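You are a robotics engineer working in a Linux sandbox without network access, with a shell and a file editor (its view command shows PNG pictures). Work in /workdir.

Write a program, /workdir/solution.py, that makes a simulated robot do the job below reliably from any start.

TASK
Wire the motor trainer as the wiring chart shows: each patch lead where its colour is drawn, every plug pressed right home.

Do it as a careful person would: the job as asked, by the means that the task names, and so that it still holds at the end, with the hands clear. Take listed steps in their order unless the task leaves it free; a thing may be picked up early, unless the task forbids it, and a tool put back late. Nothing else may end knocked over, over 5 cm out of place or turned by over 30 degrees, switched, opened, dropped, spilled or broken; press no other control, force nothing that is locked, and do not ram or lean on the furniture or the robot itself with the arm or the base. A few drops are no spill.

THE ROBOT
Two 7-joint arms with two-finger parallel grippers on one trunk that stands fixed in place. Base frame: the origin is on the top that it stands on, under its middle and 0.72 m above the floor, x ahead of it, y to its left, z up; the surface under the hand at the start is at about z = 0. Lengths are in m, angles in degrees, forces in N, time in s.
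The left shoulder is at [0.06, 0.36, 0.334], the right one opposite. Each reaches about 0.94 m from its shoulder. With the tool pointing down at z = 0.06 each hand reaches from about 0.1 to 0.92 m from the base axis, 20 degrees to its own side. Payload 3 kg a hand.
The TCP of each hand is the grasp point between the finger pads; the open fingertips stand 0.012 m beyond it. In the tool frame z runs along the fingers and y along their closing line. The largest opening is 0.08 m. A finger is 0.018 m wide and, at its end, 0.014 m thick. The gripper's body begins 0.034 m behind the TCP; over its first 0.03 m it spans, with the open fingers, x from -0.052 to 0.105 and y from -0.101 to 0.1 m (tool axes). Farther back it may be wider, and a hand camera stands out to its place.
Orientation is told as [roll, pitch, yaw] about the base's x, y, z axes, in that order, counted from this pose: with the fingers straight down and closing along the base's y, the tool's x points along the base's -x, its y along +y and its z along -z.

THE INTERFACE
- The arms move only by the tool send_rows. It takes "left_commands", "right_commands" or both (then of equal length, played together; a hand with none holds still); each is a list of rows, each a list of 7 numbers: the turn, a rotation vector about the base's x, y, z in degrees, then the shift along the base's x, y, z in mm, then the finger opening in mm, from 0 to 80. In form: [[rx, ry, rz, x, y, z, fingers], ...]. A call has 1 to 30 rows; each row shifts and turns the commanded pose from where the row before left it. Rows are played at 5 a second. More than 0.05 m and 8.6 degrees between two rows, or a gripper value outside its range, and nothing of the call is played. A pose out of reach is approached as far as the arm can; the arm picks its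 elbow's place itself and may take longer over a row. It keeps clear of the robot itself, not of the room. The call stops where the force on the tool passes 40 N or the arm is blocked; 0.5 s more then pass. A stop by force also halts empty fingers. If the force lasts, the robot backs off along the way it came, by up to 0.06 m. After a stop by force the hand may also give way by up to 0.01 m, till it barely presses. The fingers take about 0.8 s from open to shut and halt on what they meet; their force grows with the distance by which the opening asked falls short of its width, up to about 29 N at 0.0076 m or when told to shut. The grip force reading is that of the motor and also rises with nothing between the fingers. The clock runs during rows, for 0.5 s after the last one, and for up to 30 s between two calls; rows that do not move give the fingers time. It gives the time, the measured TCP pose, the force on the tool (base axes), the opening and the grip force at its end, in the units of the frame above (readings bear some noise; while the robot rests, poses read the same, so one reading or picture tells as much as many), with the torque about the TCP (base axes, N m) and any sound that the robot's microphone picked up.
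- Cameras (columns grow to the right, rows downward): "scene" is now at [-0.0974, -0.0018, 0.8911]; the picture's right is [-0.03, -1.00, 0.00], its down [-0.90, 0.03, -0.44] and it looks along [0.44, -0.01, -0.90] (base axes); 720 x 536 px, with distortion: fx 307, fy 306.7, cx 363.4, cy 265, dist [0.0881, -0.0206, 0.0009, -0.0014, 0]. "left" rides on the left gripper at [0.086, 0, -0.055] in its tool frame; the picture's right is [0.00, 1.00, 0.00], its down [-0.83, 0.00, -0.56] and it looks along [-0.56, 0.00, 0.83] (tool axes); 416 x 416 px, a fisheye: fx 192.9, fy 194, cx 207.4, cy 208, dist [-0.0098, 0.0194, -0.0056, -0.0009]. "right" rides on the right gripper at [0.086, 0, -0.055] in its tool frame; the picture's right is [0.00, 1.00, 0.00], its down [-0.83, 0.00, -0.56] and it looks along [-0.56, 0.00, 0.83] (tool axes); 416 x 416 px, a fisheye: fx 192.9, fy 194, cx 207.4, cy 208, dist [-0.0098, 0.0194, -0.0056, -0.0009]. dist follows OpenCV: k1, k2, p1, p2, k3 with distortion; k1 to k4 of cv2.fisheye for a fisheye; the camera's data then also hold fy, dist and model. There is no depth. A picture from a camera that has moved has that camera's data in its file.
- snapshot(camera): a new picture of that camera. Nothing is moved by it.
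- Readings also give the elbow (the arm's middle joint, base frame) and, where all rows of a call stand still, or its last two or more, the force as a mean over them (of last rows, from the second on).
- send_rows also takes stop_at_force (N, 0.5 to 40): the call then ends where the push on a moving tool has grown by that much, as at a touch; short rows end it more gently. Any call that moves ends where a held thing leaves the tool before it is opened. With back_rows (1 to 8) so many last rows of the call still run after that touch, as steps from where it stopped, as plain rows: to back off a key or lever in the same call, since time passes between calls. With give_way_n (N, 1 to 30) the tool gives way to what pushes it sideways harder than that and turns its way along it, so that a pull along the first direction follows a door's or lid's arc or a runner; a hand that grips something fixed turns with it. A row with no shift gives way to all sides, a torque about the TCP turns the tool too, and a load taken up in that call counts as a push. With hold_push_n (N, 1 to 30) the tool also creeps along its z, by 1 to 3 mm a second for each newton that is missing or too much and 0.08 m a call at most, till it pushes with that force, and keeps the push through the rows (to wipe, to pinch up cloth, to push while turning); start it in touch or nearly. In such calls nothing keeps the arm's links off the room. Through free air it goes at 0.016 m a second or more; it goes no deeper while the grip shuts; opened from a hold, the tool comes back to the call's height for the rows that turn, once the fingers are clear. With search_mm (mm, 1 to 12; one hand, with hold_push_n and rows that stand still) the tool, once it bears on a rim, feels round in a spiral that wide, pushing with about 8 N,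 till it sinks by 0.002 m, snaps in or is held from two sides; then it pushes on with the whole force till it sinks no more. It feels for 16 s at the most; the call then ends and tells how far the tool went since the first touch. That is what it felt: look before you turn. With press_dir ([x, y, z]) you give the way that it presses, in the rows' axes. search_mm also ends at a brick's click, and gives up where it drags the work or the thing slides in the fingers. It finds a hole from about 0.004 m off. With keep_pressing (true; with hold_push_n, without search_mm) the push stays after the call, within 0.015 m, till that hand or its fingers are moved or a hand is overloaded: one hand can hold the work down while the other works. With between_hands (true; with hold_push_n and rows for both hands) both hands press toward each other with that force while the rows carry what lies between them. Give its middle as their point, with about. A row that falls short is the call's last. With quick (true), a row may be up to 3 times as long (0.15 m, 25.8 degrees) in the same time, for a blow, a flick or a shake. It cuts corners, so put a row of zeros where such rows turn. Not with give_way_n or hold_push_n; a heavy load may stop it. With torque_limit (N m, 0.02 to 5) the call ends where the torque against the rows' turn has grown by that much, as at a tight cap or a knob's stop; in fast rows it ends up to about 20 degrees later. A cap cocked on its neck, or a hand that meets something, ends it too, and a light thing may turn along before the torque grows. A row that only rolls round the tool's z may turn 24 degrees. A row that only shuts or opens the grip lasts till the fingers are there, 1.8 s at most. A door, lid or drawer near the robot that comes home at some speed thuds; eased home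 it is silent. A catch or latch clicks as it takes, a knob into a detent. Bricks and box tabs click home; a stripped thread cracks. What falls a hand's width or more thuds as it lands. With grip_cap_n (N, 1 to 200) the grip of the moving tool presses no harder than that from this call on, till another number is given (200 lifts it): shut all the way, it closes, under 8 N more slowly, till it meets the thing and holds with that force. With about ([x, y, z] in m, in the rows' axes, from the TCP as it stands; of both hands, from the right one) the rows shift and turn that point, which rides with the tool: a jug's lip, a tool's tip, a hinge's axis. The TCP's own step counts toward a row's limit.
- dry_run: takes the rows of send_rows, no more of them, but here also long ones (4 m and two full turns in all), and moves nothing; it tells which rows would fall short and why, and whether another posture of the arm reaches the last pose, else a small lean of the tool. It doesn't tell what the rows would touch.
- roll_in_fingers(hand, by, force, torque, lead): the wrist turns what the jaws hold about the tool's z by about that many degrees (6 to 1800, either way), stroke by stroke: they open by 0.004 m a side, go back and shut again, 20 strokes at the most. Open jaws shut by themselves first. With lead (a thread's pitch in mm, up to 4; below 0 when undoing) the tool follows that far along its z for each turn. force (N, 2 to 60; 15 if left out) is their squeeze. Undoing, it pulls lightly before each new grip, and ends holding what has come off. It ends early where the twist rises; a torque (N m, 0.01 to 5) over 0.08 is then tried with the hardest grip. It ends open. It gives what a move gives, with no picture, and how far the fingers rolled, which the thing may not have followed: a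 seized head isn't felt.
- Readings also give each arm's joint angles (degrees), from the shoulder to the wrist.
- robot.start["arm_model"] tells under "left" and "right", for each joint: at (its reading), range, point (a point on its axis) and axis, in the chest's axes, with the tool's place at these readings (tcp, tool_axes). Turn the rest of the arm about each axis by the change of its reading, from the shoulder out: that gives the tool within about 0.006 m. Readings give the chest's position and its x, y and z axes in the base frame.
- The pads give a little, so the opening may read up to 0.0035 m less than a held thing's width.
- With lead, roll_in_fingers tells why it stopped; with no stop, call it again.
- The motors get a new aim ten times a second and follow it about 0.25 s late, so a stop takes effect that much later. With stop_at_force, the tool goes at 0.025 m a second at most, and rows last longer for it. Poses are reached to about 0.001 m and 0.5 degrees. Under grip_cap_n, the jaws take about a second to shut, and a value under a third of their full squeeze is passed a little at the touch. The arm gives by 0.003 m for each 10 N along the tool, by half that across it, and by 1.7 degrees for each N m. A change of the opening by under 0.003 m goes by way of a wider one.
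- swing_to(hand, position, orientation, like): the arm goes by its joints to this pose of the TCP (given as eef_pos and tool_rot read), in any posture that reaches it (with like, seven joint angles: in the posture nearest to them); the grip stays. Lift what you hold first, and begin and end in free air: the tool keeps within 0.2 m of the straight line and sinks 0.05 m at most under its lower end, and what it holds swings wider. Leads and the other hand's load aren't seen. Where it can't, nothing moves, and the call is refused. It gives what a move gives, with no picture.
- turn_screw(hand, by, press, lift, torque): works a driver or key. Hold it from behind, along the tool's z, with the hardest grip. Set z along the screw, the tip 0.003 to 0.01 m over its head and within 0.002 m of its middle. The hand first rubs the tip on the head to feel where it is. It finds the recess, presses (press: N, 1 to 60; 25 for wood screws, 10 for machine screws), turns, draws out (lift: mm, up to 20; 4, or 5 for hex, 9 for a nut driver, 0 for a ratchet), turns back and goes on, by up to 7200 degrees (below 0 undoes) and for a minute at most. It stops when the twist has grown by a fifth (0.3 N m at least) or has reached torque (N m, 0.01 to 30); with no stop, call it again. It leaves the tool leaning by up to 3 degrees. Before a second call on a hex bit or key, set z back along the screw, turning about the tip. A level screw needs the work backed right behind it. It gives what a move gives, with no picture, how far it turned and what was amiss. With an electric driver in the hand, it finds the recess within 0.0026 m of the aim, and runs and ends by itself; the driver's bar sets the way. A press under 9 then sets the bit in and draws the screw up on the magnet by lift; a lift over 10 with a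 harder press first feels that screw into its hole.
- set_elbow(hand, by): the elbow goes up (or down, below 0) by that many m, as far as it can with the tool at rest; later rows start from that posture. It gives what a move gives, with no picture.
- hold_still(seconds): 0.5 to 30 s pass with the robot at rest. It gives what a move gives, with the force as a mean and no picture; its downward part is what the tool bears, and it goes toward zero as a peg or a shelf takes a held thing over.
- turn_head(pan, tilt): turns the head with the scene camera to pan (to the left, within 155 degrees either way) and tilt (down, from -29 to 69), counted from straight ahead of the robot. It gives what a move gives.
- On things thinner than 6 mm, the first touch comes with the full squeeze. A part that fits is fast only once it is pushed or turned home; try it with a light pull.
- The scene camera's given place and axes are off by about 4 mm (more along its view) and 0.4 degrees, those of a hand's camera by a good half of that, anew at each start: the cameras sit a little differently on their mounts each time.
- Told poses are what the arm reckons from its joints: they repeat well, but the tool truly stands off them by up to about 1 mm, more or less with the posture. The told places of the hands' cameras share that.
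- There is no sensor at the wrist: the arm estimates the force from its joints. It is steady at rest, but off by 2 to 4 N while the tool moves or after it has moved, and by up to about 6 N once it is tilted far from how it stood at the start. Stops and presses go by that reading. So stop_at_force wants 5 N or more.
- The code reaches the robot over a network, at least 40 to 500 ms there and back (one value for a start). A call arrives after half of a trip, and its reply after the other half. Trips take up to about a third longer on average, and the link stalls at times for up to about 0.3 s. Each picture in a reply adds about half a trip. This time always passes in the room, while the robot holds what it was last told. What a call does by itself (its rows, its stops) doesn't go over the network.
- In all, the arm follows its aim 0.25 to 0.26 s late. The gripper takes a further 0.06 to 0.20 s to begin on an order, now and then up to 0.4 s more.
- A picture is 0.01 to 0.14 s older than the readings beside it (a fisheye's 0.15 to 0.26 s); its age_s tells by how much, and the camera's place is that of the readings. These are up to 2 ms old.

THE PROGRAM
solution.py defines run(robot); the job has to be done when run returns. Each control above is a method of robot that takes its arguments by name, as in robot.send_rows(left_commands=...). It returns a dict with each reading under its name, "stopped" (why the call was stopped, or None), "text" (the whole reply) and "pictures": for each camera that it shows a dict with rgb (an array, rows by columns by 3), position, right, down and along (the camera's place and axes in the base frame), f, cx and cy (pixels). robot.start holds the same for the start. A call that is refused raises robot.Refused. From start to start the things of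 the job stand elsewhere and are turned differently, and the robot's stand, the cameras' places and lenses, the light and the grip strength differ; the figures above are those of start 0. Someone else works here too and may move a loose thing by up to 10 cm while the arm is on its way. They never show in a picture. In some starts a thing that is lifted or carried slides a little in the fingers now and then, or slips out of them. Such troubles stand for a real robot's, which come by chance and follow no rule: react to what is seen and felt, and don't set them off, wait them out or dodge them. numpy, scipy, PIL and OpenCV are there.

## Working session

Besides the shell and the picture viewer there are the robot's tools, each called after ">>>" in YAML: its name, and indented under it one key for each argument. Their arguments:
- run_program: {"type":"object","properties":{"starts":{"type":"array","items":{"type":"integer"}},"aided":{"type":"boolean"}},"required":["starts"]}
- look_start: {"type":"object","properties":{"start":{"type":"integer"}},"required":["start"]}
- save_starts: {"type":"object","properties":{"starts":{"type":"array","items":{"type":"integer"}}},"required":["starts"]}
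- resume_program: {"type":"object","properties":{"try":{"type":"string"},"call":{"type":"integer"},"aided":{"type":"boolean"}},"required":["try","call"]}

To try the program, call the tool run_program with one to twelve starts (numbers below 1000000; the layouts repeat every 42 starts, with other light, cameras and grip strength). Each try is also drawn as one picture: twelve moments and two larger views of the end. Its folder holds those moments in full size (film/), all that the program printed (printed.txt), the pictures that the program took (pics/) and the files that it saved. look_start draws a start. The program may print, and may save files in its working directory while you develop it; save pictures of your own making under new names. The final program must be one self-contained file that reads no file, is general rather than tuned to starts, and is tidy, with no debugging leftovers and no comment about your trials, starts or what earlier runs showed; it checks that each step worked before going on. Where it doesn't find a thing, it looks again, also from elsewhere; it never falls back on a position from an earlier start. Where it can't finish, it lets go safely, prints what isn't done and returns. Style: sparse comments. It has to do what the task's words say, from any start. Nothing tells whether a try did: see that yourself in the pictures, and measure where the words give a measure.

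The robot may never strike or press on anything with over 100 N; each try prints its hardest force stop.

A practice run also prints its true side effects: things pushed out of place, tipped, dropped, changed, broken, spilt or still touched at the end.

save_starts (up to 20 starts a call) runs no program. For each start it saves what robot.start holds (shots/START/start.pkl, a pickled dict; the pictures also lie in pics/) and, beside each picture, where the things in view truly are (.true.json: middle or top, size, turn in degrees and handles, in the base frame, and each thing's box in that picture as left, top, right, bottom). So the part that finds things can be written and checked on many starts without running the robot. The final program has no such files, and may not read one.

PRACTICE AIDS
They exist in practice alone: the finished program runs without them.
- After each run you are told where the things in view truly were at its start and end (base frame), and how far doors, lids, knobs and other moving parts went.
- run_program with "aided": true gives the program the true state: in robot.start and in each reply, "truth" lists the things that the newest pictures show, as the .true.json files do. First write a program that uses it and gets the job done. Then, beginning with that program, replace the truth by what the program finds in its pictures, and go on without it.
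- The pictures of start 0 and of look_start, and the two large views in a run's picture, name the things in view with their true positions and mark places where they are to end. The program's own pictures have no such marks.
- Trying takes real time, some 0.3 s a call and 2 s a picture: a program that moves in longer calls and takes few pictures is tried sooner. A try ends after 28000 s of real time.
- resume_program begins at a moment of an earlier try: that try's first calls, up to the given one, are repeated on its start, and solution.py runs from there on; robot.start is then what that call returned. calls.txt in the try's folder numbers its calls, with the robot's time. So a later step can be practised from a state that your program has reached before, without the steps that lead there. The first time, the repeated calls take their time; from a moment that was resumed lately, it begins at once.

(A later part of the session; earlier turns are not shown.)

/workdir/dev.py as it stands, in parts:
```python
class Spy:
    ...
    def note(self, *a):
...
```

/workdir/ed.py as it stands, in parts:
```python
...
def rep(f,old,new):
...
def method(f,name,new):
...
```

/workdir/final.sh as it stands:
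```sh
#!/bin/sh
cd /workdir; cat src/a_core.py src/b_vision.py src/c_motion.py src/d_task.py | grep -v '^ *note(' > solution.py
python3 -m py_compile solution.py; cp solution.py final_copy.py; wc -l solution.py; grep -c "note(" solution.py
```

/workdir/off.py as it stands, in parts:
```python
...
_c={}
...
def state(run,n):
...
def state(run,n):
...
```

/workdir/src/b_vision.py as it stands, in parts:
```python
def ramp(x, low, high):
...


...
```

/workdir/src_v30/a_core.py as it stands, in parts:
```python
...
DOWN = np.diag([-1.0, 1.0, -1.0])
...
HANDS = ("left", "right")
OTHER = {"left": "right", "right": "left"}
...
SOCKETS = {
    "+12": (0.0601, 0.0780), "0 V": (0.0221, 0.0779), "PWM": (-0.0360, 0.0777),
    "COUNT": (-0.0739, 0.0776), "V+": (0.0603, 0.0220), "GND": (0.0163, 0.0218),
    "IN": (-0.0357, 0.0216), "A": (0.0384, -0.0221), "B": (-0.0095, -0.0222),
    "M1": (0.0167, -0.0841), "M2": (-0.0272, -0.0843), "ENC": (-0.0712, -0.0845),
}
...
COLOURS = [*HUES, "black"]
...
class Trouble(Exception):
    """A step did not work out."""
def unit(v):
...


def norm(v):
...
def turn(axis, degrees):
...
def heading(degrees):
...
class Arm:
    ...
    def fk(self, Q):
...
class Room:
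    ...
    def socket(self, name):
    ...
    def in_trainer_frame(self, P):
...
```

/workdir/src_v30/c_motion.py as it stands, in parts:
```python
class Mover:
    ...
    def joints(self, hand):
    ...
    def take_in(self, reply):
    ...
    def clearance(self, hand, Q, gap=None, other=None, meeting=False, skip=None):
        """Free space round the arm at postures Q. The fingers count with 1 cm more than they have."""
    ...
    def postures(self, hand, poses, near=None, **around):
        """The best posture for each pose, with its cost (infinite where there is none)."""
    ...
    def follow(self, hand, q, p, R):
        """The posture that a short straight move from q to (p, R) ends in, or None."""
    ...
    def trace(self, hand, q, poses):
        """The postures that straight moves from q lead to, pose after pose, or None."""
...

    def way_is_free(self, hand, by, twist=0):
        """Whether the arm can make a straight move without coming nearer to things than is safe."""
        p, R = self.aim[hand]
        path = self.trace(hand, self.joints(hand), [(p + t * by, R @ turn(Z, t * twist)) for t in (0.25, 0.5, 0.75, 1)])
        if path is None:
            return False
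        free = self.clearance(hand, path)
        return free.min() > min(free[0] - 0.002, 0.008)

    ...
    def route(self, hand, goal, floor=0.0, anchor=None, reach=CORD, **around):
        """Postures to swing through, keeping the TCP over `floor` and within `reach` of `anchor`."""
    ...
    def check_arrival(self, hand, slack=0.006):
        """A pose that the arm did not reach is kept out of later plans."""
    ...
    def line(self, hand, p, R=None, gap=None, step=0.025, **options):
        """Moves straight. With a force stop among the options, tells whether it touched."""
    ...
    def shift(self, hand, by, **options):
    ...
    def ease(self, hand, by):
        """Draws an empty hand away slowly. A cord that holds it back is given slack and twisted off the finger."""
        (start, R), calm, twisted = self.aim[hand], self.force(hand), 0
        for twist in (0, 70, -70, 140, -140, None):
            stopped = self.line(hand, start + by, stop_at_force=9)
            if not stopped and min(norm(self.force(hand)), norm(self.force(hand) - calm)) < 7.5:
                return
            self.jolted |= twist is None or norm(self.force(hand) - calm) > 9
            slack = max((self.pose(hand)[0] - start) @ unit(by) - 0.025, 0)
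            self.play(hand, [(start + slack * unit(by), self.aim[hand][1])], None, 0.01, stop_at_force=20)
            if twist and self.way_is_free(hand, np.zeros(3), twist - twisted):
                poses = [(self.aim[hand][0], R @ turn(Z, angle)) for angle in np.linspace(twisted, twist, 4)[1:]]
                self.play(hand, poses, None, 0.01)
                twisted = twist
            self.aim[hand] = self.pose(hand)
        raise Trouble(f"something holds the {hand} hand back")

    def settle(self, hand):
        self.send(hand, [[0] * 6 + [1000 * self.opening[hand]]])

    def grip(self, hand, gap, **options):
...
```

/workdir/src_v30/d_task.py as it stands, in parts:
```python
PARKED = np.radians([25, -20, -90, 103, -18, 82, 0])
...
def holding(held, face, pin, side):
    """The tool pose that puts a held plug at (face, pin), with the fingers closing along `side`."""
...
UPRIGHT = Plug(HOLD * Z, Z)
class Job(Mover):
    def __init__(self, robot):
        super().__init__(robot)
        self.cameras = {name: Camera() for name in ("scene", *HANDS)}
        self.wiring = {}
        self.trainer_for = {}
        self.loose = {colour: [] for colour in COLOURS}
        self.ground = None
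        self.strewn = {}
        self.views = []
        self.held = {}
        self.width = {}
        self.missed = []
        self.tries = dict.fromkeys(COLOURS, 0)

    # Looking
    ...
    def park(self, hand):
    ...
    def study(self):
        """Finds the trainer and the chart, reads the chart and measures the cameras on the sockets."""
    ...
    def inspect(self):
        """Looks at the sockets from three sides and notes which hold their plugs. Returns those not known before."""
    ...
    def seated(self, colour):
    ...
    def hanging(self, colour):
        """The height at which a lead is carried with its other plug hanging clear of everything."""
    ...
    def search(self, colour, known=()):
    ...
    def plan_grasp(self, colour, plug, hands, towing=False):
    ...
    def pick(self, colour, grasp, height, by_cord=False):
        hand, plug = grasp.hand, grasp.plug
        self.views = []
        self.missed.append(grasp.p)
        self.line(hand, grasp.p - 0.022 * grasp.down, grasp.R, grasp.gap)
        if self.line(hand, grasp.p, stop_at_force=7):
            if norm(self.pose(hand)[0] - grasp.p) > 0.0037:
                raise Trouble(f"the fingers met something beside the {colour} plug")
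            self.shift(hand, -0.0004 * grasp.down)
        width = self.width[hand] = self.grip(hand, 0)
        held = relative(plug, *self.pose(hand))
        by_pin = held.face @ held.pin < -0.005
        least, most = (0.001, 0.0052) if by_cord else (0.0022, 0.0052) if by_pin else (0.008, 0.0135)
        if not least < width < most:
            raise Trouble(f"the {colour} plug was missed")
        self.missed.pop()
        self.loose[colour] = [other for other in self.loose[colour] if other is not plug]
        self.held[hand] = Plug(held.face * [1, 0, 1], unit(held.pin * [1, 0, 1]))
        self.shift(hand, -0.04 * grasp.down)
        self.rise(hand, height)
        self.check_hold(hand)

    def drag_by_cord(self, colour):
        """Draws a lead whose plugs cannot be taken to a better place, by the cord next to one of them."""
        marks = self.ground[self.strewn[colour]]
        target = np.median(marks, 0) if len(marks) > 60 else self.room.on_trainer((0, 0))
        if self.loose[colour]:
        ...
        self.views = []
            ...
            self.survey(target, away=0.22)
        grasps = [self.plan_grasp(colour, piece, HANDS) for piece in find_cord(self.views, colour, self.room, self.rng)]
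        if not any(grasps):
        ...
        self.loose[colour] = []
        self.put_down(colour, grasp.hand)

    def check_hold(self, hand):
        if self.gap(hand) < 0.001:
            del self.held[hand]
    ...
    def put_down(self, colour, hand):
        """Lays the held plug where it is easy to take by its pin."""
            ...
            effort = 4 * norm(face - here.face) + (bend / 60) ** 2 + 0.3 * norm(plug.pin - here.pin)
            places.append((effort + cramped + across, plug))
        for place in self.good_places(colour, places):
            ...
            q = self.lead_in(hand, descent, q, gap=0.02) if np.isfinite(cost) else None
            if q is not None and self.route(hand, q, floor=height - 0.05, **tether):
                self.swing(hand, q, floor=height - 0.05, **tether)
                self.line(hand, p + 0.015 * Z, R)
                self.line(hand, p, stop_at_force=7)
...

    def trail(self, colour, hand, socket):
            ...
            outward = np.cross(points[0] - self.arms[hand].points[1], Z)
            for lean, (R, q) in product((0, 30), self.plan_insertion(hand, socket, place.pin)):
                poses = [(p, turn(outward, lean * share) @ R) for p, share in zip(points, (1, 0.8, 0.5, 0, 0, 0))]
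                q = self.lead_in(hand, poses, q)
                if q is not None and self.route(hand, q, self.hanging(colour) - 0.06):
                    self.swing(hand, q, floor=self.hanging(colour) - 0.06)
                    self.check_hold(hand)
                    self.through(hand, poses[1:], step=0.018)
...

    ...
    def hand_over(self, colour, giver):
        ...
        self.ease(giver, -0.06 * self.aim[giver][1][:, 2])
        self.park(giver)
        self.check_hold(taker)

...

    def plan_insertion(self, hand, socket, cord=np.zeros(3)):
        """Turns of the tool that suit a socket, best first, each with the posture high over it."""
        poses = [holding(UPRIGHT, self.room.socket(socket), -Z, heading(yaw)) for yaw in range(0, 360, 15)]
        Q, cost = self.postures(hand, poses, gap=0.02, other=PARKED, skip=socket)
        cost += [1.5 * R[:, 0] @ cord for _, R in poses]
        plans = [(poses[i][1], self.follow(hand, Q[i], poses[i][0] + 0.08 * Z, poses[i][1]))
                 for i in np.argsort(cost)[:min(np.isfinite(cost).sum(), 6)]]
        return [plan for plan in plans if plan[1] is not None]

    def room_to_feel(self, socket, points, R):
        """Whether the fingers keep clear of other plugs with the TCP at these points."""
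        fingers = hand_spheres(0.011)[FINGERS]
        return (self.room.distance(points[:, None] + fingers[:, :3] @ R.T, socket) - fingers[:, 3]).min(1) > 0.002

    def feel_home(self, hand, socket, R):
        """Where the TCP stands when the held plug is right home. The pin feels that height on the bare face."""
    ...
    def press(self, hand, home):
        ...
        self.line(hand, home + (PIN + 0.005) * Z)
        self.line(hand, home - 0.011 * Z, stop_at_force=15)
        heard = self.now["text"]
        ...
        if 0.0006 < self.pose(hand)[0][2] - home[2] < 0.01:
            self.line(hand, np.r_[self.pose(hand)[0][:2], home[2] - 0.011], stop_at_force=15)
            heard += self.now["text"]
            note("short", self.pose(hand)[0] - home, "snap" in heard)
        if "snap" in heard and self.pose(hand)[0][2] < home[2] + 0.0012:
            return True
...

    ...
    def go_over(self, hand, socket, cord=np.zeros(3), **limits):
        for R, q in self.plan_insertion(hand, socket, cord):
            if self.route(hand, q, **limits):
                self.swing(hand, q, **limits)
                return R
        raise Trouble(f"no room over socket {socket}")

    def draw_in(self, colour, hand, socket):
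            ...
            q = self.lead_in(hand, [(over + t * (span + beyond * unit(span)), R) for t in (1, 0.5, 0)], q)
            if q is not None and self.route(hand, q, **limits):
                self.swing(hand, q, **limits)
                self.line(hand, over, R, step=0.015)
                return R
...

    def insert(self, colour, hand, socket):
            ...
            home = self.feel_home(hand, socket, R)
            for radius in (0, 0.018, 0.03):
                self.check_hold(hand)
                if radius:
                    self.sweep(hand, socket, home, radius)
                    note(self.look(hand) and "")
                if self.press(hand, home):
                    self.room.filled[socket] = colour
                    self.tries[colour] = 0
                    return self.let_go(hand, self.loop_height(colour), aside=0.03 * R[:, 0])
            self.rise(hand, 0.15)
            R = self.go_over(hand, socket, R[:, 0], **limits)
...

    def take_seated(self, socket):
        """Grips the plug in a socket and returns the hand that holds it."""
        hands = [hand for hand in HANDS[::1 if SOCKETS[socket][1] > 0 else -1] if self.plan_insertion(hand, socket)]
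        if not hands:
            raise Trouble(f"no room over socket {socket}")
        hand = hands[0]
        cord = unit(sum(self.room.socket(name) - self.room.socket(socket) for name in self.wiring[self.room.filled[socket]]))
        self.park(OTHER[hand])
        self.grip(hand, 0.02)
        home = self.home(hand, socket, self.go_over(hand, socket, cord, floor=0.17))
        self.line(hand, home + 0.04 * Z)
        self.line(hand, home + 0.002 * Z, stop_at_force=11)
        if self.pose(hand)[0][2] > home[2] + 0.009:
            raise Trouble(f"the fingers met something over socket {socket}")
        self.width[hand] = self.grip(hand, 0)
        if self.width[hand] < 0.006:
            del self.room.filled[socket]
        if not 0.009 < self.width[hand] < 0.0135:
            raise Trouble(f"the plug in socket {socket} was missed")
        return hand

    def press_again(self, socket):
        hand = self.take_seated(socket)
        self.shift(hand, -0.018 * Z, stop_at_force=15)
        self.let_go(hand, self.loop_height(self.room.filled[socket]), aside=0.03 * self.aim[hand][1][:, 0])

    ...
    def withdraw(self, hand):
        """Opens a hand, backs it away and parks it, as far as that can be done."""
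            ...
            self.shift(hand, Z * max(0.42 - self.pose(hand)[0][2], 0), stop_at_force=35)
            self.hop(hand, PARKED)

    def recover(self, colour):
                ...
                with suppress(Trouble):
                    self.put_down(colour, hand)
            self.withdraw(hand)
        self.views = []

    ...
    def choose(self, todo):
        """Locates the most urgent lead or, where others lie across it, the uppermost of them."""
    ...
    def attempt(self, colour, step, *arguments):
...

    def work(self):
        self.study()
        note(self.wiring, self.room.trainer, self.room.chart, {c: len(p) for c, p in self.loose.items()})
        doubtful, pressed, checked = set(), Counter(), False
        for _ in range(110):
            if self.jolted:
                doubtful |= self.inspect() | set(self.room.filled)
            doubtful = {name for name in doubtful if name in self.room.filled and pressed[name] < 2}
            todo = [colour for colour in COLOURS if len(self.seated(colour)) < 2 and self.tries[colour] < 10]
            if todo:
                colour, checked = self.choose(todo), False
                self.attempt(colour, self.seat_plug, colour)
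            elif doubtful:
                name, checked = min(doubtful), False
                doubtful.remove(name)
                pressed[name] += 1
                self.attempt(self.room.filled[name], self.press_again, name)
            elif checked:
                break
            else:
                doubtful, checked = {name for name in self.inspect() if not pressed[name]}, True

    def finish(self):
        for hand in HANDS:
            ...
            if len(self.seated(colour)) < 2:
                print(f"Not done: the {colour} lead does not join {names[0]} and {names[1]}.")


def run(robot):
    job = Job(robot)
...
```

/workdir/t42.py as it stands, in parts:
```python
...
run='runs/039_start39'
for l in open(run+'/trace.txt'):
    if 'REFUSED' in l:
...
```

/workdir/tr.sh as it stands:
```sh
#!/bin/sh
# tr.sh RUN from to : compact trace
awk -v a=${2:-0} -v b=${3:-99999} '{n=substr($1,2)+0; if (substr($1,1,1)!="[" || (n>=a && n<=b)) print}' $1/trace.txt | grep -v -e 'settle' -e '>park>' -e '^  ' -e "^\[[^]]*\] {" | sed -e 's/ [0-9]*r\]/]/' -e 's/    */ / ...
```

```bash
cd /workdir; sh tr.sh runs/039_start34 696 722 230; echo; sh tr.sh runs/039_start35 148 185 200; sh tr.sh runs/039_start35 838 875 200
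```

```text
[696 1232s] insert>feel_home>line l [0.3961, 0.0889, 0.078] [0, 0, 45] F [0.0, 3.3, -1.9] gap 0.0111 
[697 1233s] insert>feel_home>line l [0.3709, 0.0982, 0.0842] [0, 0, 45] F [1.3, 0.8, -0.9] gap 0.0111 
[698 1236s] insert>feel_home>line l [0.371, 0.098, 0.0706] [0, 0, 45] F [-1.2, 1.5, -1.0] gap 0.0111 the force on the tool changed by as much as was asked; the 
[699 1237s] insert>feel_home>line l [0.3709, 0.0983, 0.0783] [0, 0, 45] F [0.2, 2.3, -0.9] gap 0.0111 
[699 1237s] felt [-0.0013 -0.0014]
[700 1238s] insert>press>line l [0.3845, 0.0977, 0.0761] [0, 0, 45] F [-1.1, 0.9, -0.9] gap 0.0111 
[701 1240s] insert>press>line l [0.3877, 0.0983, 0.0573] [0, 0, 45] F [0.7, 2.6, 3.8] gap 0.0111 heard: snap the force on the tool changed by as much as was asked; the c
[701 1240s] short [0.0022 0.001  0.0027] True
[702 1241s] insert>press>line l [0.3875, 0.0982, 0.0572] [0, 0, 45] F [2.1, 2.8, 2.6] gap 0.0111 the force on the tool changed by as much as was asked; the c
[702 1241s] short [0.002  0.0009 0.0026] True
[703 1242s] insert>press>pull>line l [0.3866, 0.0986, 0.0733] [0, 0, 45] F [-0.1, 2.5, -1.7] gap 0.0111 heard: pop 
[704 1248s] insert>sweep>through l [0.368, 0.0914, 0.0705] [0, 0, 45] F [-0.1, 2.9, -0.3] gap 0.0111 
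[705 1250s] insert>sweep>through l [0.3849, 0.0979, 0.0739] [0, 0, 45] F [-0.7, 1.5, -1.9] gap 0.0111 
[706 1250s] snap 95 left insert
[706 1250s] 
[707 1251s] insert>press>line l [0.3849, 0.0979, 0.0753] [0, 0, 45] F [-1.6, 2.3, -1.6] gap 0.0111 
[708 1252s] insert>press>line l [0.3846, 0.0976, 0.0701] [0, 0, 45] F [-0.1, 1.0, 1.4] gap 0.0111 the force on the tool changed by as much as was asked; the c
[708 1252s] short [-0.0009  0.0003  0.0155] False
[709 1257s] insert>press l [0.3874, 0.0976, 0.0568] [0, 0, 45] F [-0.5, 2.3, 1.2] gap 0.0111 it sank and bears again, or is held from two sides; the comm
[709 1257s] short [0.0019 0.0003 0.0022] False
[710 1258s] insert>press>line l [0.3876, 0.0981, 0.0552] [0, 0, 45] F [0.0, 1.0, 1.8] gap 0.0111 heard: snap the force on the tool passed its limit at 40 N (the readings
[710 1258s] short [0.0021 0.0008 0.0006] True
[711 1260s] insert>let_go>grip l [0.3876, 0.0982, 0.0556] [0, 0, 45] F [-0.2, 2.0, 1.4] gap 0.0201 
[712 1262s] insert>let_go>ease>line l [0.3876, 0.0977, 0.0797] [0, 0, 45] F [-0.1, 1.5, -1.9] gap 0.0201 
[713 1264s] insert>let_go>ease>line l [0.3666, 0.0767, 0.1151] [0, 0, 45] F [-0.7, 1.1, -1.2] gap 0.0201 
[714 1270s] insert>let_go>rise>ease>line l [0.3657, 0.0767, 0.265] [0, 0, 45] F [-0.8, 2.0, -2.1] gap 0.0201 
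[716 1271s] snap 96 left insert>let_go
[717 1274s] choose>locate>survey>swing l [0.5553, 0.2344, 0.1879] [8, -4, -5] F [-1.2, 0.0, -2.0] gap 0.0201 
[719 1275s] snap 97 left choose>locate>survey
[720 1277s] choose>locate>survey>swing l [0.5606, 0.3615, 0.1568] [-10, 20, 23] F [-1.0, 2.7, -1.4] gap 0.0201 
[722 1278s] snap 98 left choose>locate>survey
[722 1278s] ===== black
[722 1278s] black [(([0.4693, 0.3046, 0.0056]), ([0.0004, 1. , 0.0038]), 0.71)]
[722 1278s] cost 1.0521431140562896 GND

[148 265s] insert>draw_in>line r [0.3288, 0.0428, 0.1358] [0, 0, 90] F [-0.7, 0.4, -0.7] gap 0.0118 
[149 267s] insert>feel_home>line r [0.3285, 0.0419, 0.0851] [0, 0, 90] F [-0.3, -1.1, -0.7] gap 0.0118 
[150 267s] snap 28 right insert>feel_home
[151 268s] insert>feel_home>line r [0.314, 0.0414, 0.0852] [0, 0, 90] F [1.1, -0.7, -1.0] gap 0.0118 
[152 271s] insert>feel_home>line r [0.3149, 0.0421, 0.0717] [0, 0, 90] F [-1.1, -0.5, 0.9] gap 0.0118 the force on the tool changed by as much as was asked; the
[153 272s] insert>feel_home>line r [0.3144, 0.0411, 0.0796] [0, 0, 90] F [0.1, -0.1, -0.6] gap 0.0118 
[154 274s] insert>feel_home>line r [0.3412, 0.0461, 0.0842] [0, 0, 90] F [0.9, -1.5, -0.2] gap 0.0118 
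[155 276s] insert>feel_home>line r [0.3414, 0.0466, 0.0716] [0, 0, 90] F [-0.4, -1.0, 2.0] gap 0.0118 the force on the tool changed by as much as was asked; the
[156 277s] insert>feel_home>line r [0.3414, 0.0462, 0.0791] [0, 0, 90] F [0.9, -0.6, 0.7] gap 0.0118 
[156 277s] felt [-0.0003 -0.0004]
[157 278s] insert>press>line r [0.3285, 0.0417, 0.0776] [0, 0, 90] F [1.5, 0.2, 1.1] gap 0.0118 
[158 280s] insert>press>line r [0.3292, 0.0427, 0.0582] [0, 0, 90] F [-0.3, 2.5, 0.2] gap 0.0116 heard: snap the force on the tool changed by as much as was asked; the 
[158 280s] short [0.0007 0.0014 0.0026] True
[159 282s] insert>press>line r [0.3293, 0.0433, 0.0563] [0, 0, 90] F [0.2, 1.9, 2.0] gap 0.0116 the force on the tool changed by as much as was asked; the 
[159 282s] short [0.0008 0.002  0.0007] True
[160 284s] insert>let_go>grip r [0.3282, 0.0415, 0.0559] [0, 0, 90] F [-1.7, 0.4, 1.8] gap 0.0196 
[161 285s] insert>let_go>ease>line r [0.3281, 0.0413, 0.0805] [0, 0, 90] F [0.2, -0.7, 0.1] gap 0.0196 
[162 288s] insert>let_go>ease>line r [0.3283, 0.0113, 0.115] [0, 0, 90] F [-0.8, 0.1, -2.1] gap 0.0196 heard: pop 
[163 295s] insert>let_go>rise>ease>line r [0.3283, 0.0114, 0.2649] [0, 0, 90] F [0.6, -1.2, -0.9] gap 0.0196 
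[165 296s] snap 29 right insert>let_go
[166 300s] inspect>swing r [0.3691, 0.0836, 0.189] [-21, -6, -24] F [0.3, -1.1, -1.3] gap 0.0196 
[168 301s] snap 30 right inspect
[169 304s] inspect>swing r [0.3219, 0.0075, 0.1892] [6, -6, -6] F [-1.0, 0.4, -0.4] gap 0.0196 
[171 305s] snap 31 right inspect
[172 308s] inspect>swing r [0.3976, -0.0137, 0.1939] [17, 5, 38] F [-1.2, 0.4, 0.5] gap 0.0196 
[174 309s] snap 32 right inspect
[174 309s] V+ red -0.42 0 2.15
[174 309s] +12 red -0.41 0 2.11
[174 309s] ENC orange -0.46 0 1.73
[174 309s] COUNT orange -0.45 0 1.48
[174 309s] IN yellow 0.35 1 2.49
[174 309s] PWM yellow 0.59 2 1.4
[174 309s] B green -0.44 0 1.58
[174 309s] M1 green -0.37 0 1.37
[174 309s] A blue -0.47 0 2.32
[174 309s] M2 blue -0.41 0 1.64
[174 309s] 0 V black -0.25 1 2.14
[174 309s] GND black -0.25 0 2.32
[175 312s] choose>locate>survey>swing r [0.2516, -0.104, 0.1642] [3, 13, 22] F [-0.6, -0.3, 0.7] gap 0.0196 
[177 313s] snap 33 right choose>locate>survey
[178 315s] choose>locate>survey>swing r [0.3392, -0.1175, 0.167] [21, 8, 36] F [-1.8, 1.7, 0.4] gap 0.0196 
[180 316s] snap 34 right choose>locate>survey
[180 316s] ===== blue
[180 316s] blue [(([ 0.2018, -0.1275,  0.0055]), ([-0.9722, -0.2342, -0.0013]), 0.84), (([ 0.1948, -0.0984,  0.0055]), ([-0.9735, -0.2289, -0.0018]), 0.83)]
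[180 316s] cost 1.6966576847181178 M2
[183 324s] aim_at>go_above>grip l [0.2078, 0.8948, 0.4126] [-3, 4, 61] F [0.9, -2.1, -2.1] gap 0.0146 
[184 327s] aim_at>go_above>swing l [0.4353, 0.327, 0.2806] [4, -14, 33] F [1.0, -1.1, -2.5] gap 0.0146 
[185 329s] aim_at>go_above>swing l [0.3177, -0.0294, 0.1945] [0, -6, 18] F [0.1, -1.1, -0.3] gap 0.0146 
[838 1670s] insert>feel_home>line l [0.2844, 0.0865, 0.0801] [0, 0, -60] F [-0.3, -0.5, -1.7] gap 0.0108 
[839 1671s] insert>feel_home>line l [0.2783, 0.104, 0.085] [0, 0, -60] F [0.1, -2.4, -0.9] gap 0.0108 
[840 1674s] insert>feel_home>line l [0.2785, 0.1034, 0.0727] [0, 0, -60] F [0.3, -2.8, 0.1] gap 0.0108 the force on the tool changed by as much as was asked; the 
[841 1675s] insert>feel_home>line l [0.2782, 0.1036, 0.08] [0, 0, -60] F [-1.9, -2.6, -1.9] gap 0.0108 
[841 1675s] felt [0.0006 0.0007]
[842 1676s] insert>press>line l [0.292, 0.0982, 0.0786] [0, 0, -60] F [-2.1, -1.7, -0.9] gap 0.0108 
[843 1678s] insert>press>line l [0.2911, 0.0979, 0.0568] [0, 0, -60] F [-0.7, -1.6, 0.5] gap 0.0108 heard: snap the force on the tool passed its limit at 40 N (the readings
[843 1678s] short [-0.0003 -0.0015  0.0002] True
[844 1680s] insert>let_go>grip l [0.291, 0.0978, 0.0569] [0, 0, -60] F [-1.4, -1.5, 0.7] gap 0.0198 
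[845 1681s] insert>let_go>ease>line l [0.2916, 0.0978, 0.0819] [0, 0, -60] F [-1.9, -1.8, -2.9] gap 0.0199 
[846 1684s] insert>let_go>ease>line l [0.2763, 0.1238, 0.1163] [0, 0, -60] F [-0.7, -0.4, -0.6] gap 0.0199 
[847 1693s] insert>let_go>rise>ease>line l [0.2758, 0.124, 0.3125] [0, 0, -60] F [1.2, -0.8, -2.0] gap 0.0199 
[849 1694s] snap 116 left insert>let_go
[850 1695s] press_again>take_seated>grip l [0.2757, 0.1241, 0.3121] [0, 0, -60] F [1.3, -1.1, -2.2] gap 0.0199 
[851 1701s] press_again>take_seated>go_over>swing l [0.3292, 0.0421, 0.1357] [0, 0, 105] F [-0.5, -0.4, -1.9] gap 0.0199 
[852 1702s] press_again>take_seated>line l [0.3295, 0.0431, 0.0963] [0, 0, 105] F [0.1, -0.9, -0.7] gap 0.0199 
[853 1704s] press_again>take_seated>line l [0.3294, 0.0432, 0.0795] [0, 0, 105] F [-0.8, -2.4, -1.2] gap 0.0199 the force on the tool changed by as much as was asked; the c
[853 1704s] TROUBLE the fingers met something over socket IN
[854 1707s] recover>withdraw>ease>line l [0.3289, 0.0432, 0.1293] [0, 0, 105] F [-0.5, -2.0, -1.2] gap 0.0199 
[855 1708s] recover>withdraw>rise>ease>line l [0.3293, 0.0433, 0.1401] [0, 0, 105] F [-0.3, -1.6, -2.4] gap 0.0199 
[856 1709s] recover>withdraw>grip l [0.3294, 0.0433, 0.1401] [0, 0, 105] F [-0.5, -1.9, -2.2] gap 0.0792 
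[860 1720s] press_again>take_seated>grip l [0.2077, 0.8948, 0.4125] [-2, 4, 61] F [-0.5, -2.8, -1.2] gap 0.0196 
[861 1722s] press_again>take_seated>go_over>swing l [0.2692, 0.7553, 0.4534] [-2, -4, 19] F [0.2, -2.3, -2.1] gap 0.0196 
[862 1725s] press_again>take_seated>go_over>swing l [0.3859, 0.1618, 0.1946] [1, -2, -75] F [0.7, -0.8, -2.1] gap 0.0196 
[863 1726s] press_again>take_seated>go_over>swing l [0.3294, 0.098, 0.1358] [0, 0, -90] F [-0.7, -1.6, -1.7] gap 0.0196 
[864 1728s] press_again>take_seated>line l [0.3293, 0.0992, 0.0961] [0, 0, -90] F [0.6, -2.4, -1.8] gap 0.0196 
[865 1730s] press_again>take_seated>line l [0.3295, 0.0992, 0.0586] [0, 0, -90] F [-1.1, -1.8, 0.5] gap 0.0196 
[866 1731s] press_again>take_seated>grip l [0.3294, 0.0991, 0.0587] [0, 0, -90] F [-0.5, -2.1, -0.1] gap 0.0116 
[867 1732s] press_again>line l [0.3292, 0.099, 0.0584] [0, 0, -90] F [-1.2, -1.1, 0.0] gap 0.0116 the force on the tool changed by as much as was asked; the c
[868 1734s] press_again>let_go>grip l [0.3292, 0.099, 0.0587] [0, 0, -90] F [-0.9, -1.3, 0.3] gap 0.0205 
[869 1736s] press_again>let_go>ease>line l [0.3295, 0.0997, 0.0833] [0, 0, -90] F [-0.4, -1.3, -2.3] gap 0.0205 
[870 1738s] press_again>let_go>ease>line l [0.3296, 0.1296, 0.1187] [0, 0, -90] F [-0.9, -2.2, -1.8] gap 0.0205 
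[871 1745s] press_again>let_go>rise>ease>line l [0.329, 0.1295, 0.2652] [0, 0, -90] F [0.6, -2.1, -3.0] gap 0.0205 
[873 1746s] snap 117 left press_again>let_go
[874 1748s] inspect>swing l [0.4033, 0.1095, 0.1857] [-32, 0, -7] F [-0.5, -2.7, 0.5] gap 0.0205 
```

```bash
cd /workdir; cat > t43.py <<'E'
from off import *
import glob
for run in sorted(glob.glob('runs/02[789]_start*')+glob.glob('runs/03[89]_start*')):
  for l in open(run+'/trace.txt'):
    if 'REFUSED swing_to' in l:
        n=int(l[1:].split()[0])
        try: j=state(run,n); k=eval(l[l.index("{'hand"):])
        except Exception as e: print(run,n,e); continue
        h=k['hand']; q=np.radians(k['like']); s=j.joints(h)
        pts,tools=j.arms[h].fk(s+np.linspace(0.2,1,5)[:,None]*(q-s))[:2]
        path=j.trace(h,s,zip(pts,tools))
        print(run[5:],n,l.split()[5],np.degrees(s).round(),'->',np.round(k['like']),None if path is None else np.degrees(np.abs(path[-1]-q).max()).round(), None if path is None else j.clearance(h,path).min().round(3))
E
python3 t43.py
```

```text
027_start18 240 hand_over>swing><genexpr> [ -1. -11.  18. 171. -15.  27. -44.] -> [  10.   -9.   11.  157.   46.   60. -145.] 1.0 0.026
027_start18 536 hand_over>swing><genexpr> [ -9.   7.  28. 167. -93.  -2.  54.] -> [  15.    0.   16.  149.   80.   52. -112.] 33.0 0.0
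027_start18 536 hand_over>swing><genexpr> [ -9.   7.  28. 167. -93.  -2.  54.] -> [  4. -13.  33. 166.  -2.  22. -20.] 2.0 0.0
027_start18 536 hand_over>swing><genexpr> [ -9.   7.  28. 167. -93.  -2.  54.] -> [  8.  -7.  37. 162.  -2.  27. -12.] 3.0 0.0
027_start18 536 recover>put_down>swing><genexpr> [ -9.   7.  28. 167. -93.  -2.  54.] -> [  13.   -2.   13.  159.   27.   23. -107.] 27.0 0.0
027_start18 536 recover>put_down>swing><genexpr> [ -9.   7.  28. 167. -93.  -2.  54.] -> [ 20.  -3.  36. 158.  -5.  24. -29.] 14.0 0.027
027_start18 862 insert>trail>swing><genexpr> [ 17. -16.   4. 112.  46.  85.  70.] -> [ 66.  40.  30.  32. -20. 111. -22.] 1.0 0.009
027_start18 863 insert>trail>swing><genexpr> [22. -6.  9. 98. 36. 89. 55.] -> [ 66.  40.  30.  32. -20. 111. -22.] 3.0 0.0
027_start19 852 hand_over>swing><genexpr> [  3.  -1.  12. 171. -48.  20. -31.] -> [  13.   -4.   13.  159.   55.   57. -152.] 1.0 0.027
027_start2 720 insert>trail>swing><genexpr> [ 19.  -4.  11. 111.  47.  83.  64.] -> [ 60.  46.  21.  35. -15. 101. -18.] 0.0 0.014
027_start27 640 drag_by_cord>put_down>swing><genexpr> [   5.   -3.  -16.  153. -157.  -28.  -89.] -> [  11.  -13.  -23.  167.  -16.   13. -172.] 4.0 0.026
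027_start27 641 drag_by_cord>put_down>swing><genexpr> [   3.   -4.  -22.  152. -143.  -26. -102.] -> [  11.  -13.  -23.  167.  -16.   13. -172.] 5.0 0.0
027_start27 642 drag_by_cord>put_down>swing><genexpr> [  -2.  -12.  -25.  155. -133.  -23. -107.] -> [  11.  -13.  -23.  167.  -16.   13. -172.] None None
027_start27 642 recover>put_down>swing><genexpr> [  -2.  -12.  -25.  155. -133.  -23. -107.] -> [-11. -28.   1. 166.  19.  41.  89.] None None
027_start27 643 recover>put_down>swing><genexpr> [ -11.  -25.  -19.  167. -112.  -13.  -75.] -> [-11. -28.   1. 166.  19.  41.  89.] None None
027_start27 644 recover>put_down>swing><genexpr> [-18. -26. -10. 168. -97. -10. -60.] -> [-11. -28.   1. 166.  19.  41.  89.] None None
027_start27 878 hand_over>swing><genexpr> [  51.    2.   -9.  160. -148.  -25. -138.] -> [ 37. -35.   9. 148.  36.  38. -34.] None None
027_start27 878 hand_over>swing><genexpr> [  51.    2.   -9.  160. -148.  -25. -138.] -> [  57.  -42.   -1.  163.  -33.   25. -102.] None None
027_start27 878 hand_over>swing><genexpr> [  51.    2.   -9.  160. -148.  -25. -138.] -> [ 58. -32.   4. 141. -25.  39. -93.] None None
027_start27 879 recover>put_down>swing><genexpr> [   5.   -9.   52.  160. -136.  -25. -100.] -> [ -80.   40.  103.  166.  -58.   34. -195.] None None
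027_start27 880 recover>put_down>swing><genexpr> [  -9.  -14.   56.  165. -112.  -26. -119.] -> [ -33.   34.   84.  157.  -76.   28. -146.] 38.0 0.0
027_start27 880 recover>put_down>swing><genexpr> [  -9.  -14.   56.  165. -112.  -26. -119.] -> [ -43.   35.   88.  161.  -76.   28. -151.] 24.0 0.026
027_start7 696 insert>trail>swing><genexpr> [ 20. -13.   2. 109.  46.  98.  58.] -> [ 66.  39.  30.  32. -20. 111. -22.] 3.0 0.008
028_start19 171 insert>trail>swing [ 19.  -7.  12. 116.  49.  80.  53.] -> [ 64.  51.  23.  27. -18. 104. -45.] 2.0 0.011
028_start38 384 put_down>swing [ -87.   -1.   82.  146.  -25.   38. -122.] -> [-112.   42.   82.  163. -139.   26.  -88.] None None
028_start38 595 hand_over>swing [ 33.   1.  27. 158.  16.  24.  57.] -> [  22.    7.   23.  145.   96.   40. -122.] 0.0 0.027
028_start7 588 insert>trail>swing [ 26.  -6.   1. 101.  48.  93.  64.] -> [ 66.  40.  30.  32. -20. 111. -22.] 9.0 0.004
029_start17 618 insert>trail>swing [ 25.  -8.  18. 118.  53.  54.  74.] -> [ 59.  33.  24.  70. -17.  51. -36.] 2.0 0.02
029_start17 841 put_down>swing [-59.   8.  54. 151.  -2.  51. -70.] -> [-102.   40.   91.  159.  -67.   45. -192.] None None
029_start17 1061 insert>trail>swing [ 26.  -3.  23. 112.  44.  51.  81.] -> [ 63.  45.  17.  48. -14.  59. -30.] 5.0 0.014
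029_start24 446 hand_over>swing [  84.  -30.  -56.  167.  121.  -33. -113.] -> [ 60.  -9. -37. 133.  52.  20. -52.] None None
029_start24 451 hand_over>swing [ 131.  -33.  -99.  100.  163.  -33. -180.] -> [ 84. -30. -33. 143.  63.  20. -69.] None None
029_start6 482 hand_over>swing [ -28.   -0.   -2.  158. -156.  -18.  106.] -> [ 13. -22.  10. 139. -35.  48.  23.] 25.0 0.023
038_start17 470 hand_over>swing [ -64.  -12.   25.  161. -154.  -26.  117.] -> [-29. -26.  13. 146. -47.  35.  13.] None None
038_start17 475 recover>put_down>swing [-105.  -50.   68.  125. -134.  -33.  120.] -> [-41. -27.  28. 148. -72.  35. -51.] None None
038_start17 480 recover>put_down>swing [-103.  -61.   71.  123. -149.  -31.   49.] -> [  -4.  -21.  -10.  134.   -6.   77. -193.] None None
038_start17 615 insert>trail>swing [ 28.  -1.  13. 116.  70.  57.  62.] -> [ 65.  53.  19.  33. -17.  65. -14.] 9.0 0.004
039_start37 486 hand_over>swing [-43.  24. 110. 109.   9. 116.  30.] -> [-20. -26.  59. 117.  29. 124. -14.] 61.0 0.021
039_start37 491 hand_over>swing [-56.  32. 118. 121.   6. 108.  29.] -> [ 17. -34.  11. 146.  56.  58. -63.] 122.0 0.011
039_start37 750 hand_over>swing [ 65.  38.  28.  35. -27. 110. -89.] -> [ 18.  -8.   0. 110.  51.  95.  92.] 24.0 0.015
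039_start39 448 insert>draw_in>swing [ 12.   9.  -3. 138.  48.  82.  48.] -> [ -86.   20.  107.  162.  -13.   77. -117.] 108.0 0.026
039_start39 453 insert>draw_in>swing [  15.   -7.   12.  162.    4.   75. -134.] -> [ -71.   54.   97.  164.  -72.   57. -180.] None None
039_start39 513 insert>draw_in>swing [ 32.  -6.  -5. 150.  64.  60.  52.] -> [ -52.   15.   92.  137.    1.   89. -103.] 91.0 0.027
039_start39 518 insert>draw_in>swing [  34.   -0.    5.  136.   10.   91. -114.] -> [ -71.   54.   97.  164.  -72.   57. -165.] None None
039_start39 524 recover>put_down>swing [  26.   -8.   15.  162.    9.   34. -179.] -> [ 51.  20. -12. 142. 117. -29. -38.] None None
039_start50 694 recover>put_down>swing [  19.   21.   32.  117. -128.   11.  -28.] -> [ 36.  35.  20. 114. -67.   7.  55.] 14.0 0.017
039_start50 726 hand_over>swing [ 45.   8. -22. 162.  17.  12. 110.] -> [  20.   -4.    6.  149.   55.   57. -104.] 22.0 0.027
```

```bash
cd /workdir; cp -r src src_v31; cat > /tmp/e1.py <<'E'
from ed import *
method('c_motion.py','hop','''
    def hop(self, hand, q, anyhow=False):
        """Swings to a posture. Where the robot declines, rows lead there if they can. Tells whether it went."""
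        start = self.joints(hand)
        poses = list(zip(*self.arms[hand].fk(start + np.linspace(0.2, 1, 5)[:, None] * (q - start))[:2]))
        p, R = poses[-1]
        angles = Rotation.from_matrix(R @ DOWN).as_euler("xyz", degrees=True)
        try:
            self.take_in(self.robot.swing_to(hand=hand, position=p.tolist(), orientation=angles.tolist(),
                                             like=np.degrees(q).tolist()))
        except self.robot.Refused:
            path = self.trace(hand, start, poses)
            if not anyhow and (path is None or np.abs(path[-1] - q).max() > 0.65):
                return False
            for pose in poses:
                self.line(hand, *pose)
        self.aim[hand] = (p, R)
        self.check_arrival(hand)
        return True
''')
method('c_motion.py','swing','''
    def travel(self, hand, goal, **limits):
        """Goes to a posture along a free route, planning anew where the arm strays. Tells whether it got there."""
        for _ in range(3):
            path = self.route(hand, goal, **limits)
            if path is None:
                break
            if all(self.hop(hand, q) and (q is goal or norm(self.joints(hand) - q) < 0.5) for q in path):
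                return True
            self.routes.clear()
        return False

    def swing(self, hand, goal, **limits):
        if not (self.travel(hand, goal, **limits) or self.travel(hand, goal, **limits)):
            raise Trouble(f"no free way for the {hand} arm")
''')
method('c_motion.py','lead_in','''
    def lead_in(self, hand, poses, end, **around):
        """A posture at the first pose from which straight moves lead freely to about `end`, or None."""
        (q,), (cost,) = self.postures(hand, poses[:1], end, **around)
        path = self.trace(hand, q, poses[1:]) if np.isfinite(cost) else None
        if path is not None and norm(path[-1] - end) < 2 and self.clearance(hand, path, **around).min() > 0.003:
            return q
        return None
''')
method('c_motion.py','way_is_free','''
    def way_is_free(self, hand, by, angle=0, axis=Z):
        """Whether the arm can make a straight move and a turn about a tool axis without coming too near to things."""
        p, R = self.aim[hand]
        poses = [(p + t * by, R @ turn(axis, t * angle)) for t in (0.25, 0.5, 0.75, 1)]
        path = self.trace(hand, self.joints(hand), poses)
        if path is None:
            return False
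        free = self.clearance(hand, path)
        return free.min() > min(free[0] - 0.002, 0.008)
''')
rep('c_motion.py','''    def settle(self, hand):''','''    def shed(self, hand):
        """Tips the open hand to either side, so that a cord which hangs over a finger slides off."""
        p, R = self.aim[hand]
        self.grip(hand, 0.079)
        for side in (1, -1):
            tilt = next((side * tilt for tilt in (60, 45, 30) if self.way_is_free(hand, 0 * Z, side * tilt, X)), 0)
            self.line(hand, p, R @ turn(X, tilt), rest=3)
            self.line(hand, p, R)

    def settle(self, hand):''')
rep('c_motion.py','self.way_is_free(hand, np.zeros(3), twist - twisted)','self.way_is_free(hand, 0 * Z, twist - twisted)')
f='d_task.py'
rep(f,'''            if q is not None and self.route(hand, q, floor=height - 0.05, **tether):
                self.swing(hand, q, floor=height - 0.05, **tether)
''','''            if q is not None and self.travel(hand, q, floor=height - 0.05, **tether):
''')
rep(f,'''                if q is not None and self.route(hand, q, self.hanging(colour) - 0.06):
                    self.swing(hand, q, floor=self.hanging(colour) - 0.06)
''','''                if q is not None and self.travel(hand, q, floor=self.hanging(colour) - 0.06):
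''')
rep(f,'''            if self.route(hand, q, **limits):
                self.swing(hand, q, **limits)
''','''            if self.travel(hand, q, **limits):
''')
rep(f,'''            if q is not None and self.route(hand, q, **limits):
                self.swing(hand, q, **limits)
''','''            if q is not None and self.travel(hand, q, **limits):
''')
rep(f,'self.hop(hand, PARKED)','self.hop(hand, PARKED, anyhow=True)')
rep(f,'''        self.park(giver)
        self.check_hold(taker)''','''        if not self.travel(giver, PARKED, floor=0.2):
            self.withdraw(giver)
        self.check_hold(taker)''')
method(f,'plan_insertion','''
    def plan_insertion(self, hand, socket, cord=np.zeros(3)):
        """Turns of the tool that suit a socket, best first, each with the posture high over it."""
        poses = [holding(UPRIGHT, self.room.socket(socket), -Z, heading(yaw)) for yaw in range(0, 360, 15)]
        for near in (self.joints(hand), PARKED):
            Q, cost = self.postures(hand, poses, near, gap=0.02, other=PARKED, skip=socket)
            cost += [1.5 * R[:, 0] @ cord for _, R in poses]
            plans = [(poses[i][1], self.follow(hand, Q[i], poses[i][0] + 0.08 * Z, poses[i][1]))
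                     for i in np.argsort(cost)[:min(np.isfinite(cost).sum(), 6)]]
            plans = [plan for plan in plans if plan[1] is not None]
            if plans:
                break
        return plans
''')
rep(f,'self.line(hand, home - 0.011 * Z, stop_at_force=15)','self.line(hand, home - 0.011 * Z, step=0.002, stop_at_force=15)')
rep(f,'home[2] - 0.011], stop_at_force=15)','home[2] - 0.011], step=0.002, stop_at_force=15)')
rep(f,'''self.pose(hand)[0][2] < home[2] + 0.0012:''','''abs(self.pose(hand)[0][2] - home[2]) < 0.0012:''')
rep(f,'''            self.check_hold(hand)
            home = self.feel_home(hand, socket, R)
            for radius in (0, 0.018, 0.03):
                self.check_hold(hand)
''','''            for radius in (0, 0.018, 0.03):
                self.check_hold(hand)
                home = self.feel_home(hand, socket, R)
''')
# drag
rep(f,'''        grasps = [self.plan_grasp(colour, piece, HANDS) for piece in find_cord''','''        found = self.search(colour)
        if len(found) > len(self.loose[colour]):
            self.loose[colour] = found
            return
        grasps = [self.plan_grasp(colour, piece, HANDS) for piece in find_cord''')
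rep(f,'''        self.put_down(colour, grasp.hand)

    def check_hold''','''        self.put_down(colour, grasp.hand)
        self.shed(grasp.hand)

    def check_hold''')
rep(f,'''                    self.put_down(colour, hand)
''','''                    self.put_down(colour, hand)
                    self.shed(hand)
''')
rep(f,'''            places.append((effort + cramped + across, plug))''','''            outlying = ramp(abs(self.room.in_trainer_frame(face)[1]), 0.28, 0.38)
            places.append((effort + cramped + across + outlying, plug))''')
# take_seated
method(f,'take_seated','''
    def take_seated(self, socket):
        """Grips the plug in a socket and returns the hand that holds it. Each miss brings another way to come at it."""
        hands = [hand for hand in HANDS[::1 if SOCKETS[socket][1] > 0 else -1] if self.plan_insertion(hand, socket)]
        if not hands:
            raise Trouble(f"no room over socket {socket}")
        misses = self.misses[socket]
        self.misses[socket] += 1
        hand = hands[misses // 2 % len(hands)]
        cord = sum(self.room.socket(name) - self.room.socket(socket) for name in self.wiring[self.room.filled[socket]])
        self.park(OTHER[hand])
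        self.grip(hand, 0.026 if misses else 0.02)
        home = self.home(hand, socket, self.go_over(hand, socket, turn(Z, 65 * misses) @ unit(cord), floor=0.17))
        self.line(hand, home + 0.04 * Z)
        self.line(hand, home + 0.002 * Z, stop_at_force=11)
        if self.pose(hand)[0][2] > home[2] + 0.009:
            raise Trouble(f"the fingers met something over socket {socket}")
        self.width[hand] = self.grip(hand, 0)
        if self.width[hand] < 0.006:
            del self.room.filled[socket]
        if not 0.009 < self.width[hand] < 0.0135:
            raise Trouble(f"the plug in socket {socket} was missed")
        self.misses[socket] = misses
        return hand
''')
rep(f,'''        self.shift(hand, -0.018 * Z, stop_at_force=15)
''','''        self.shift(hand, -0.024 * Z, step=0.003, stop_at_force=15)
        self.doubtful.remove(socket)
''')
rep(f,'''                    self.room.filled[socket] = colour
                    self.tries[colour] = 0
''','''                    self.room.filled[socket] = colour
                    self.doubtful.discard(socket)
                    self.tries[colour] = 0
''')
rep(f,'''        self.tries = dict.fromkeys(COLOURS, 0)
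''','''        self.tries = Counter()
        self.misses = Counter()
        self.doubtful = set()
''')
method(f,'work','''
    def work(self):
        self.study()
        note(self.wiring, self.room.trainer, self.room.chart, {c: len(p) for c, p in self.loose.items()})
        pressed, checked = Counter(), False
        for _ in range(120):
            if self.jolted:
                self.doubtful |= self.inspect() | set(self.room.filled)
            todo = [colour for colour in COLOURS if len(self.seated(colour)) < 2 and self.tries[colour] < 10]
            unsure = [name for name in self.room.filled if name in self.doubtful and pressed[name] < 5]
            if todo:
                colour, checked = self.choose(todo), False
                self.attempt(colour, self.seat_plug, colour)
            elif unsure:
                name, checked = min(unsure, key=pressed.__getitem__), False
                pressed[name] += 1
                self.attempt(self.room.filled[name], self.press_again, name)
            elif checked:
                break
            else:
                self.doubtful |= self.inspect()
                checked = True
''')
rep(f,'''does not join {names[0]} and {names[1]}.")
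''','''does not join {names[0]} and {names[1]}.")
        for name in self.doubtful & set(self.room.filled):
            print(f"Not done: the plug in socket {name} may not be right home.")
''')
E
python3 /tmp/e1.py 2>&1 || PYTHONPATH=. python3 /tmp/e1.py; grep -n "def attempt" -B3 -A32 src/d_task.py | head -80
```

```text
869-            colour = next((c for c in others if self.lies_on(c, colour)), None)
870-        return passed[-1]
871-
872:    def attempt(self, colour, step, *arguments):
873-        try:
874-            step(*arguments)
875-        except Trouble as trouble:
876-            print(trouble)
877-            self.recover(colour)
878-
879-    def work(self):
880-        self.study()
881-        note(self.wiring, self.room.trainer, self.room.chart, {c: len(p) for c, p in self.loose.items()})
882-        pressed, checked = Counter(), False
883-        for _ in range(120):
884-            if self.jolted:
885-                self.doubtful |= self.inspect() | set(self.room.filled)
886-            todo = [colour for colour in COLOURS if len(self.seated(colour)) < 2 and self.tries[colour] < 10]
887-            unsure = [name for name in self.room.filled if name in self.doubtful and pressed[name] < 5]
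888-            if todo:
889-                colour, checked = self.choose(todo), False
890-                self.attempt(colour, self.seat_plug, colour)
891-            elif unsure:
892-                name, checked = min(unsure, key=pressed.__getitem__), False
893-                pressed[name] += 1
894-                self.attempt(self.room.filled[name], self.press_again, name)
895-            elif checked:
896-                break
897-            else:
898-                self.doubtful |= self.inspect()
899-                checked = True
900-
901-    def finish(self):
902-        for hand in HANDS:
903-            self.withdraw(hand)
904-        note(self.look("scene") and "")
```

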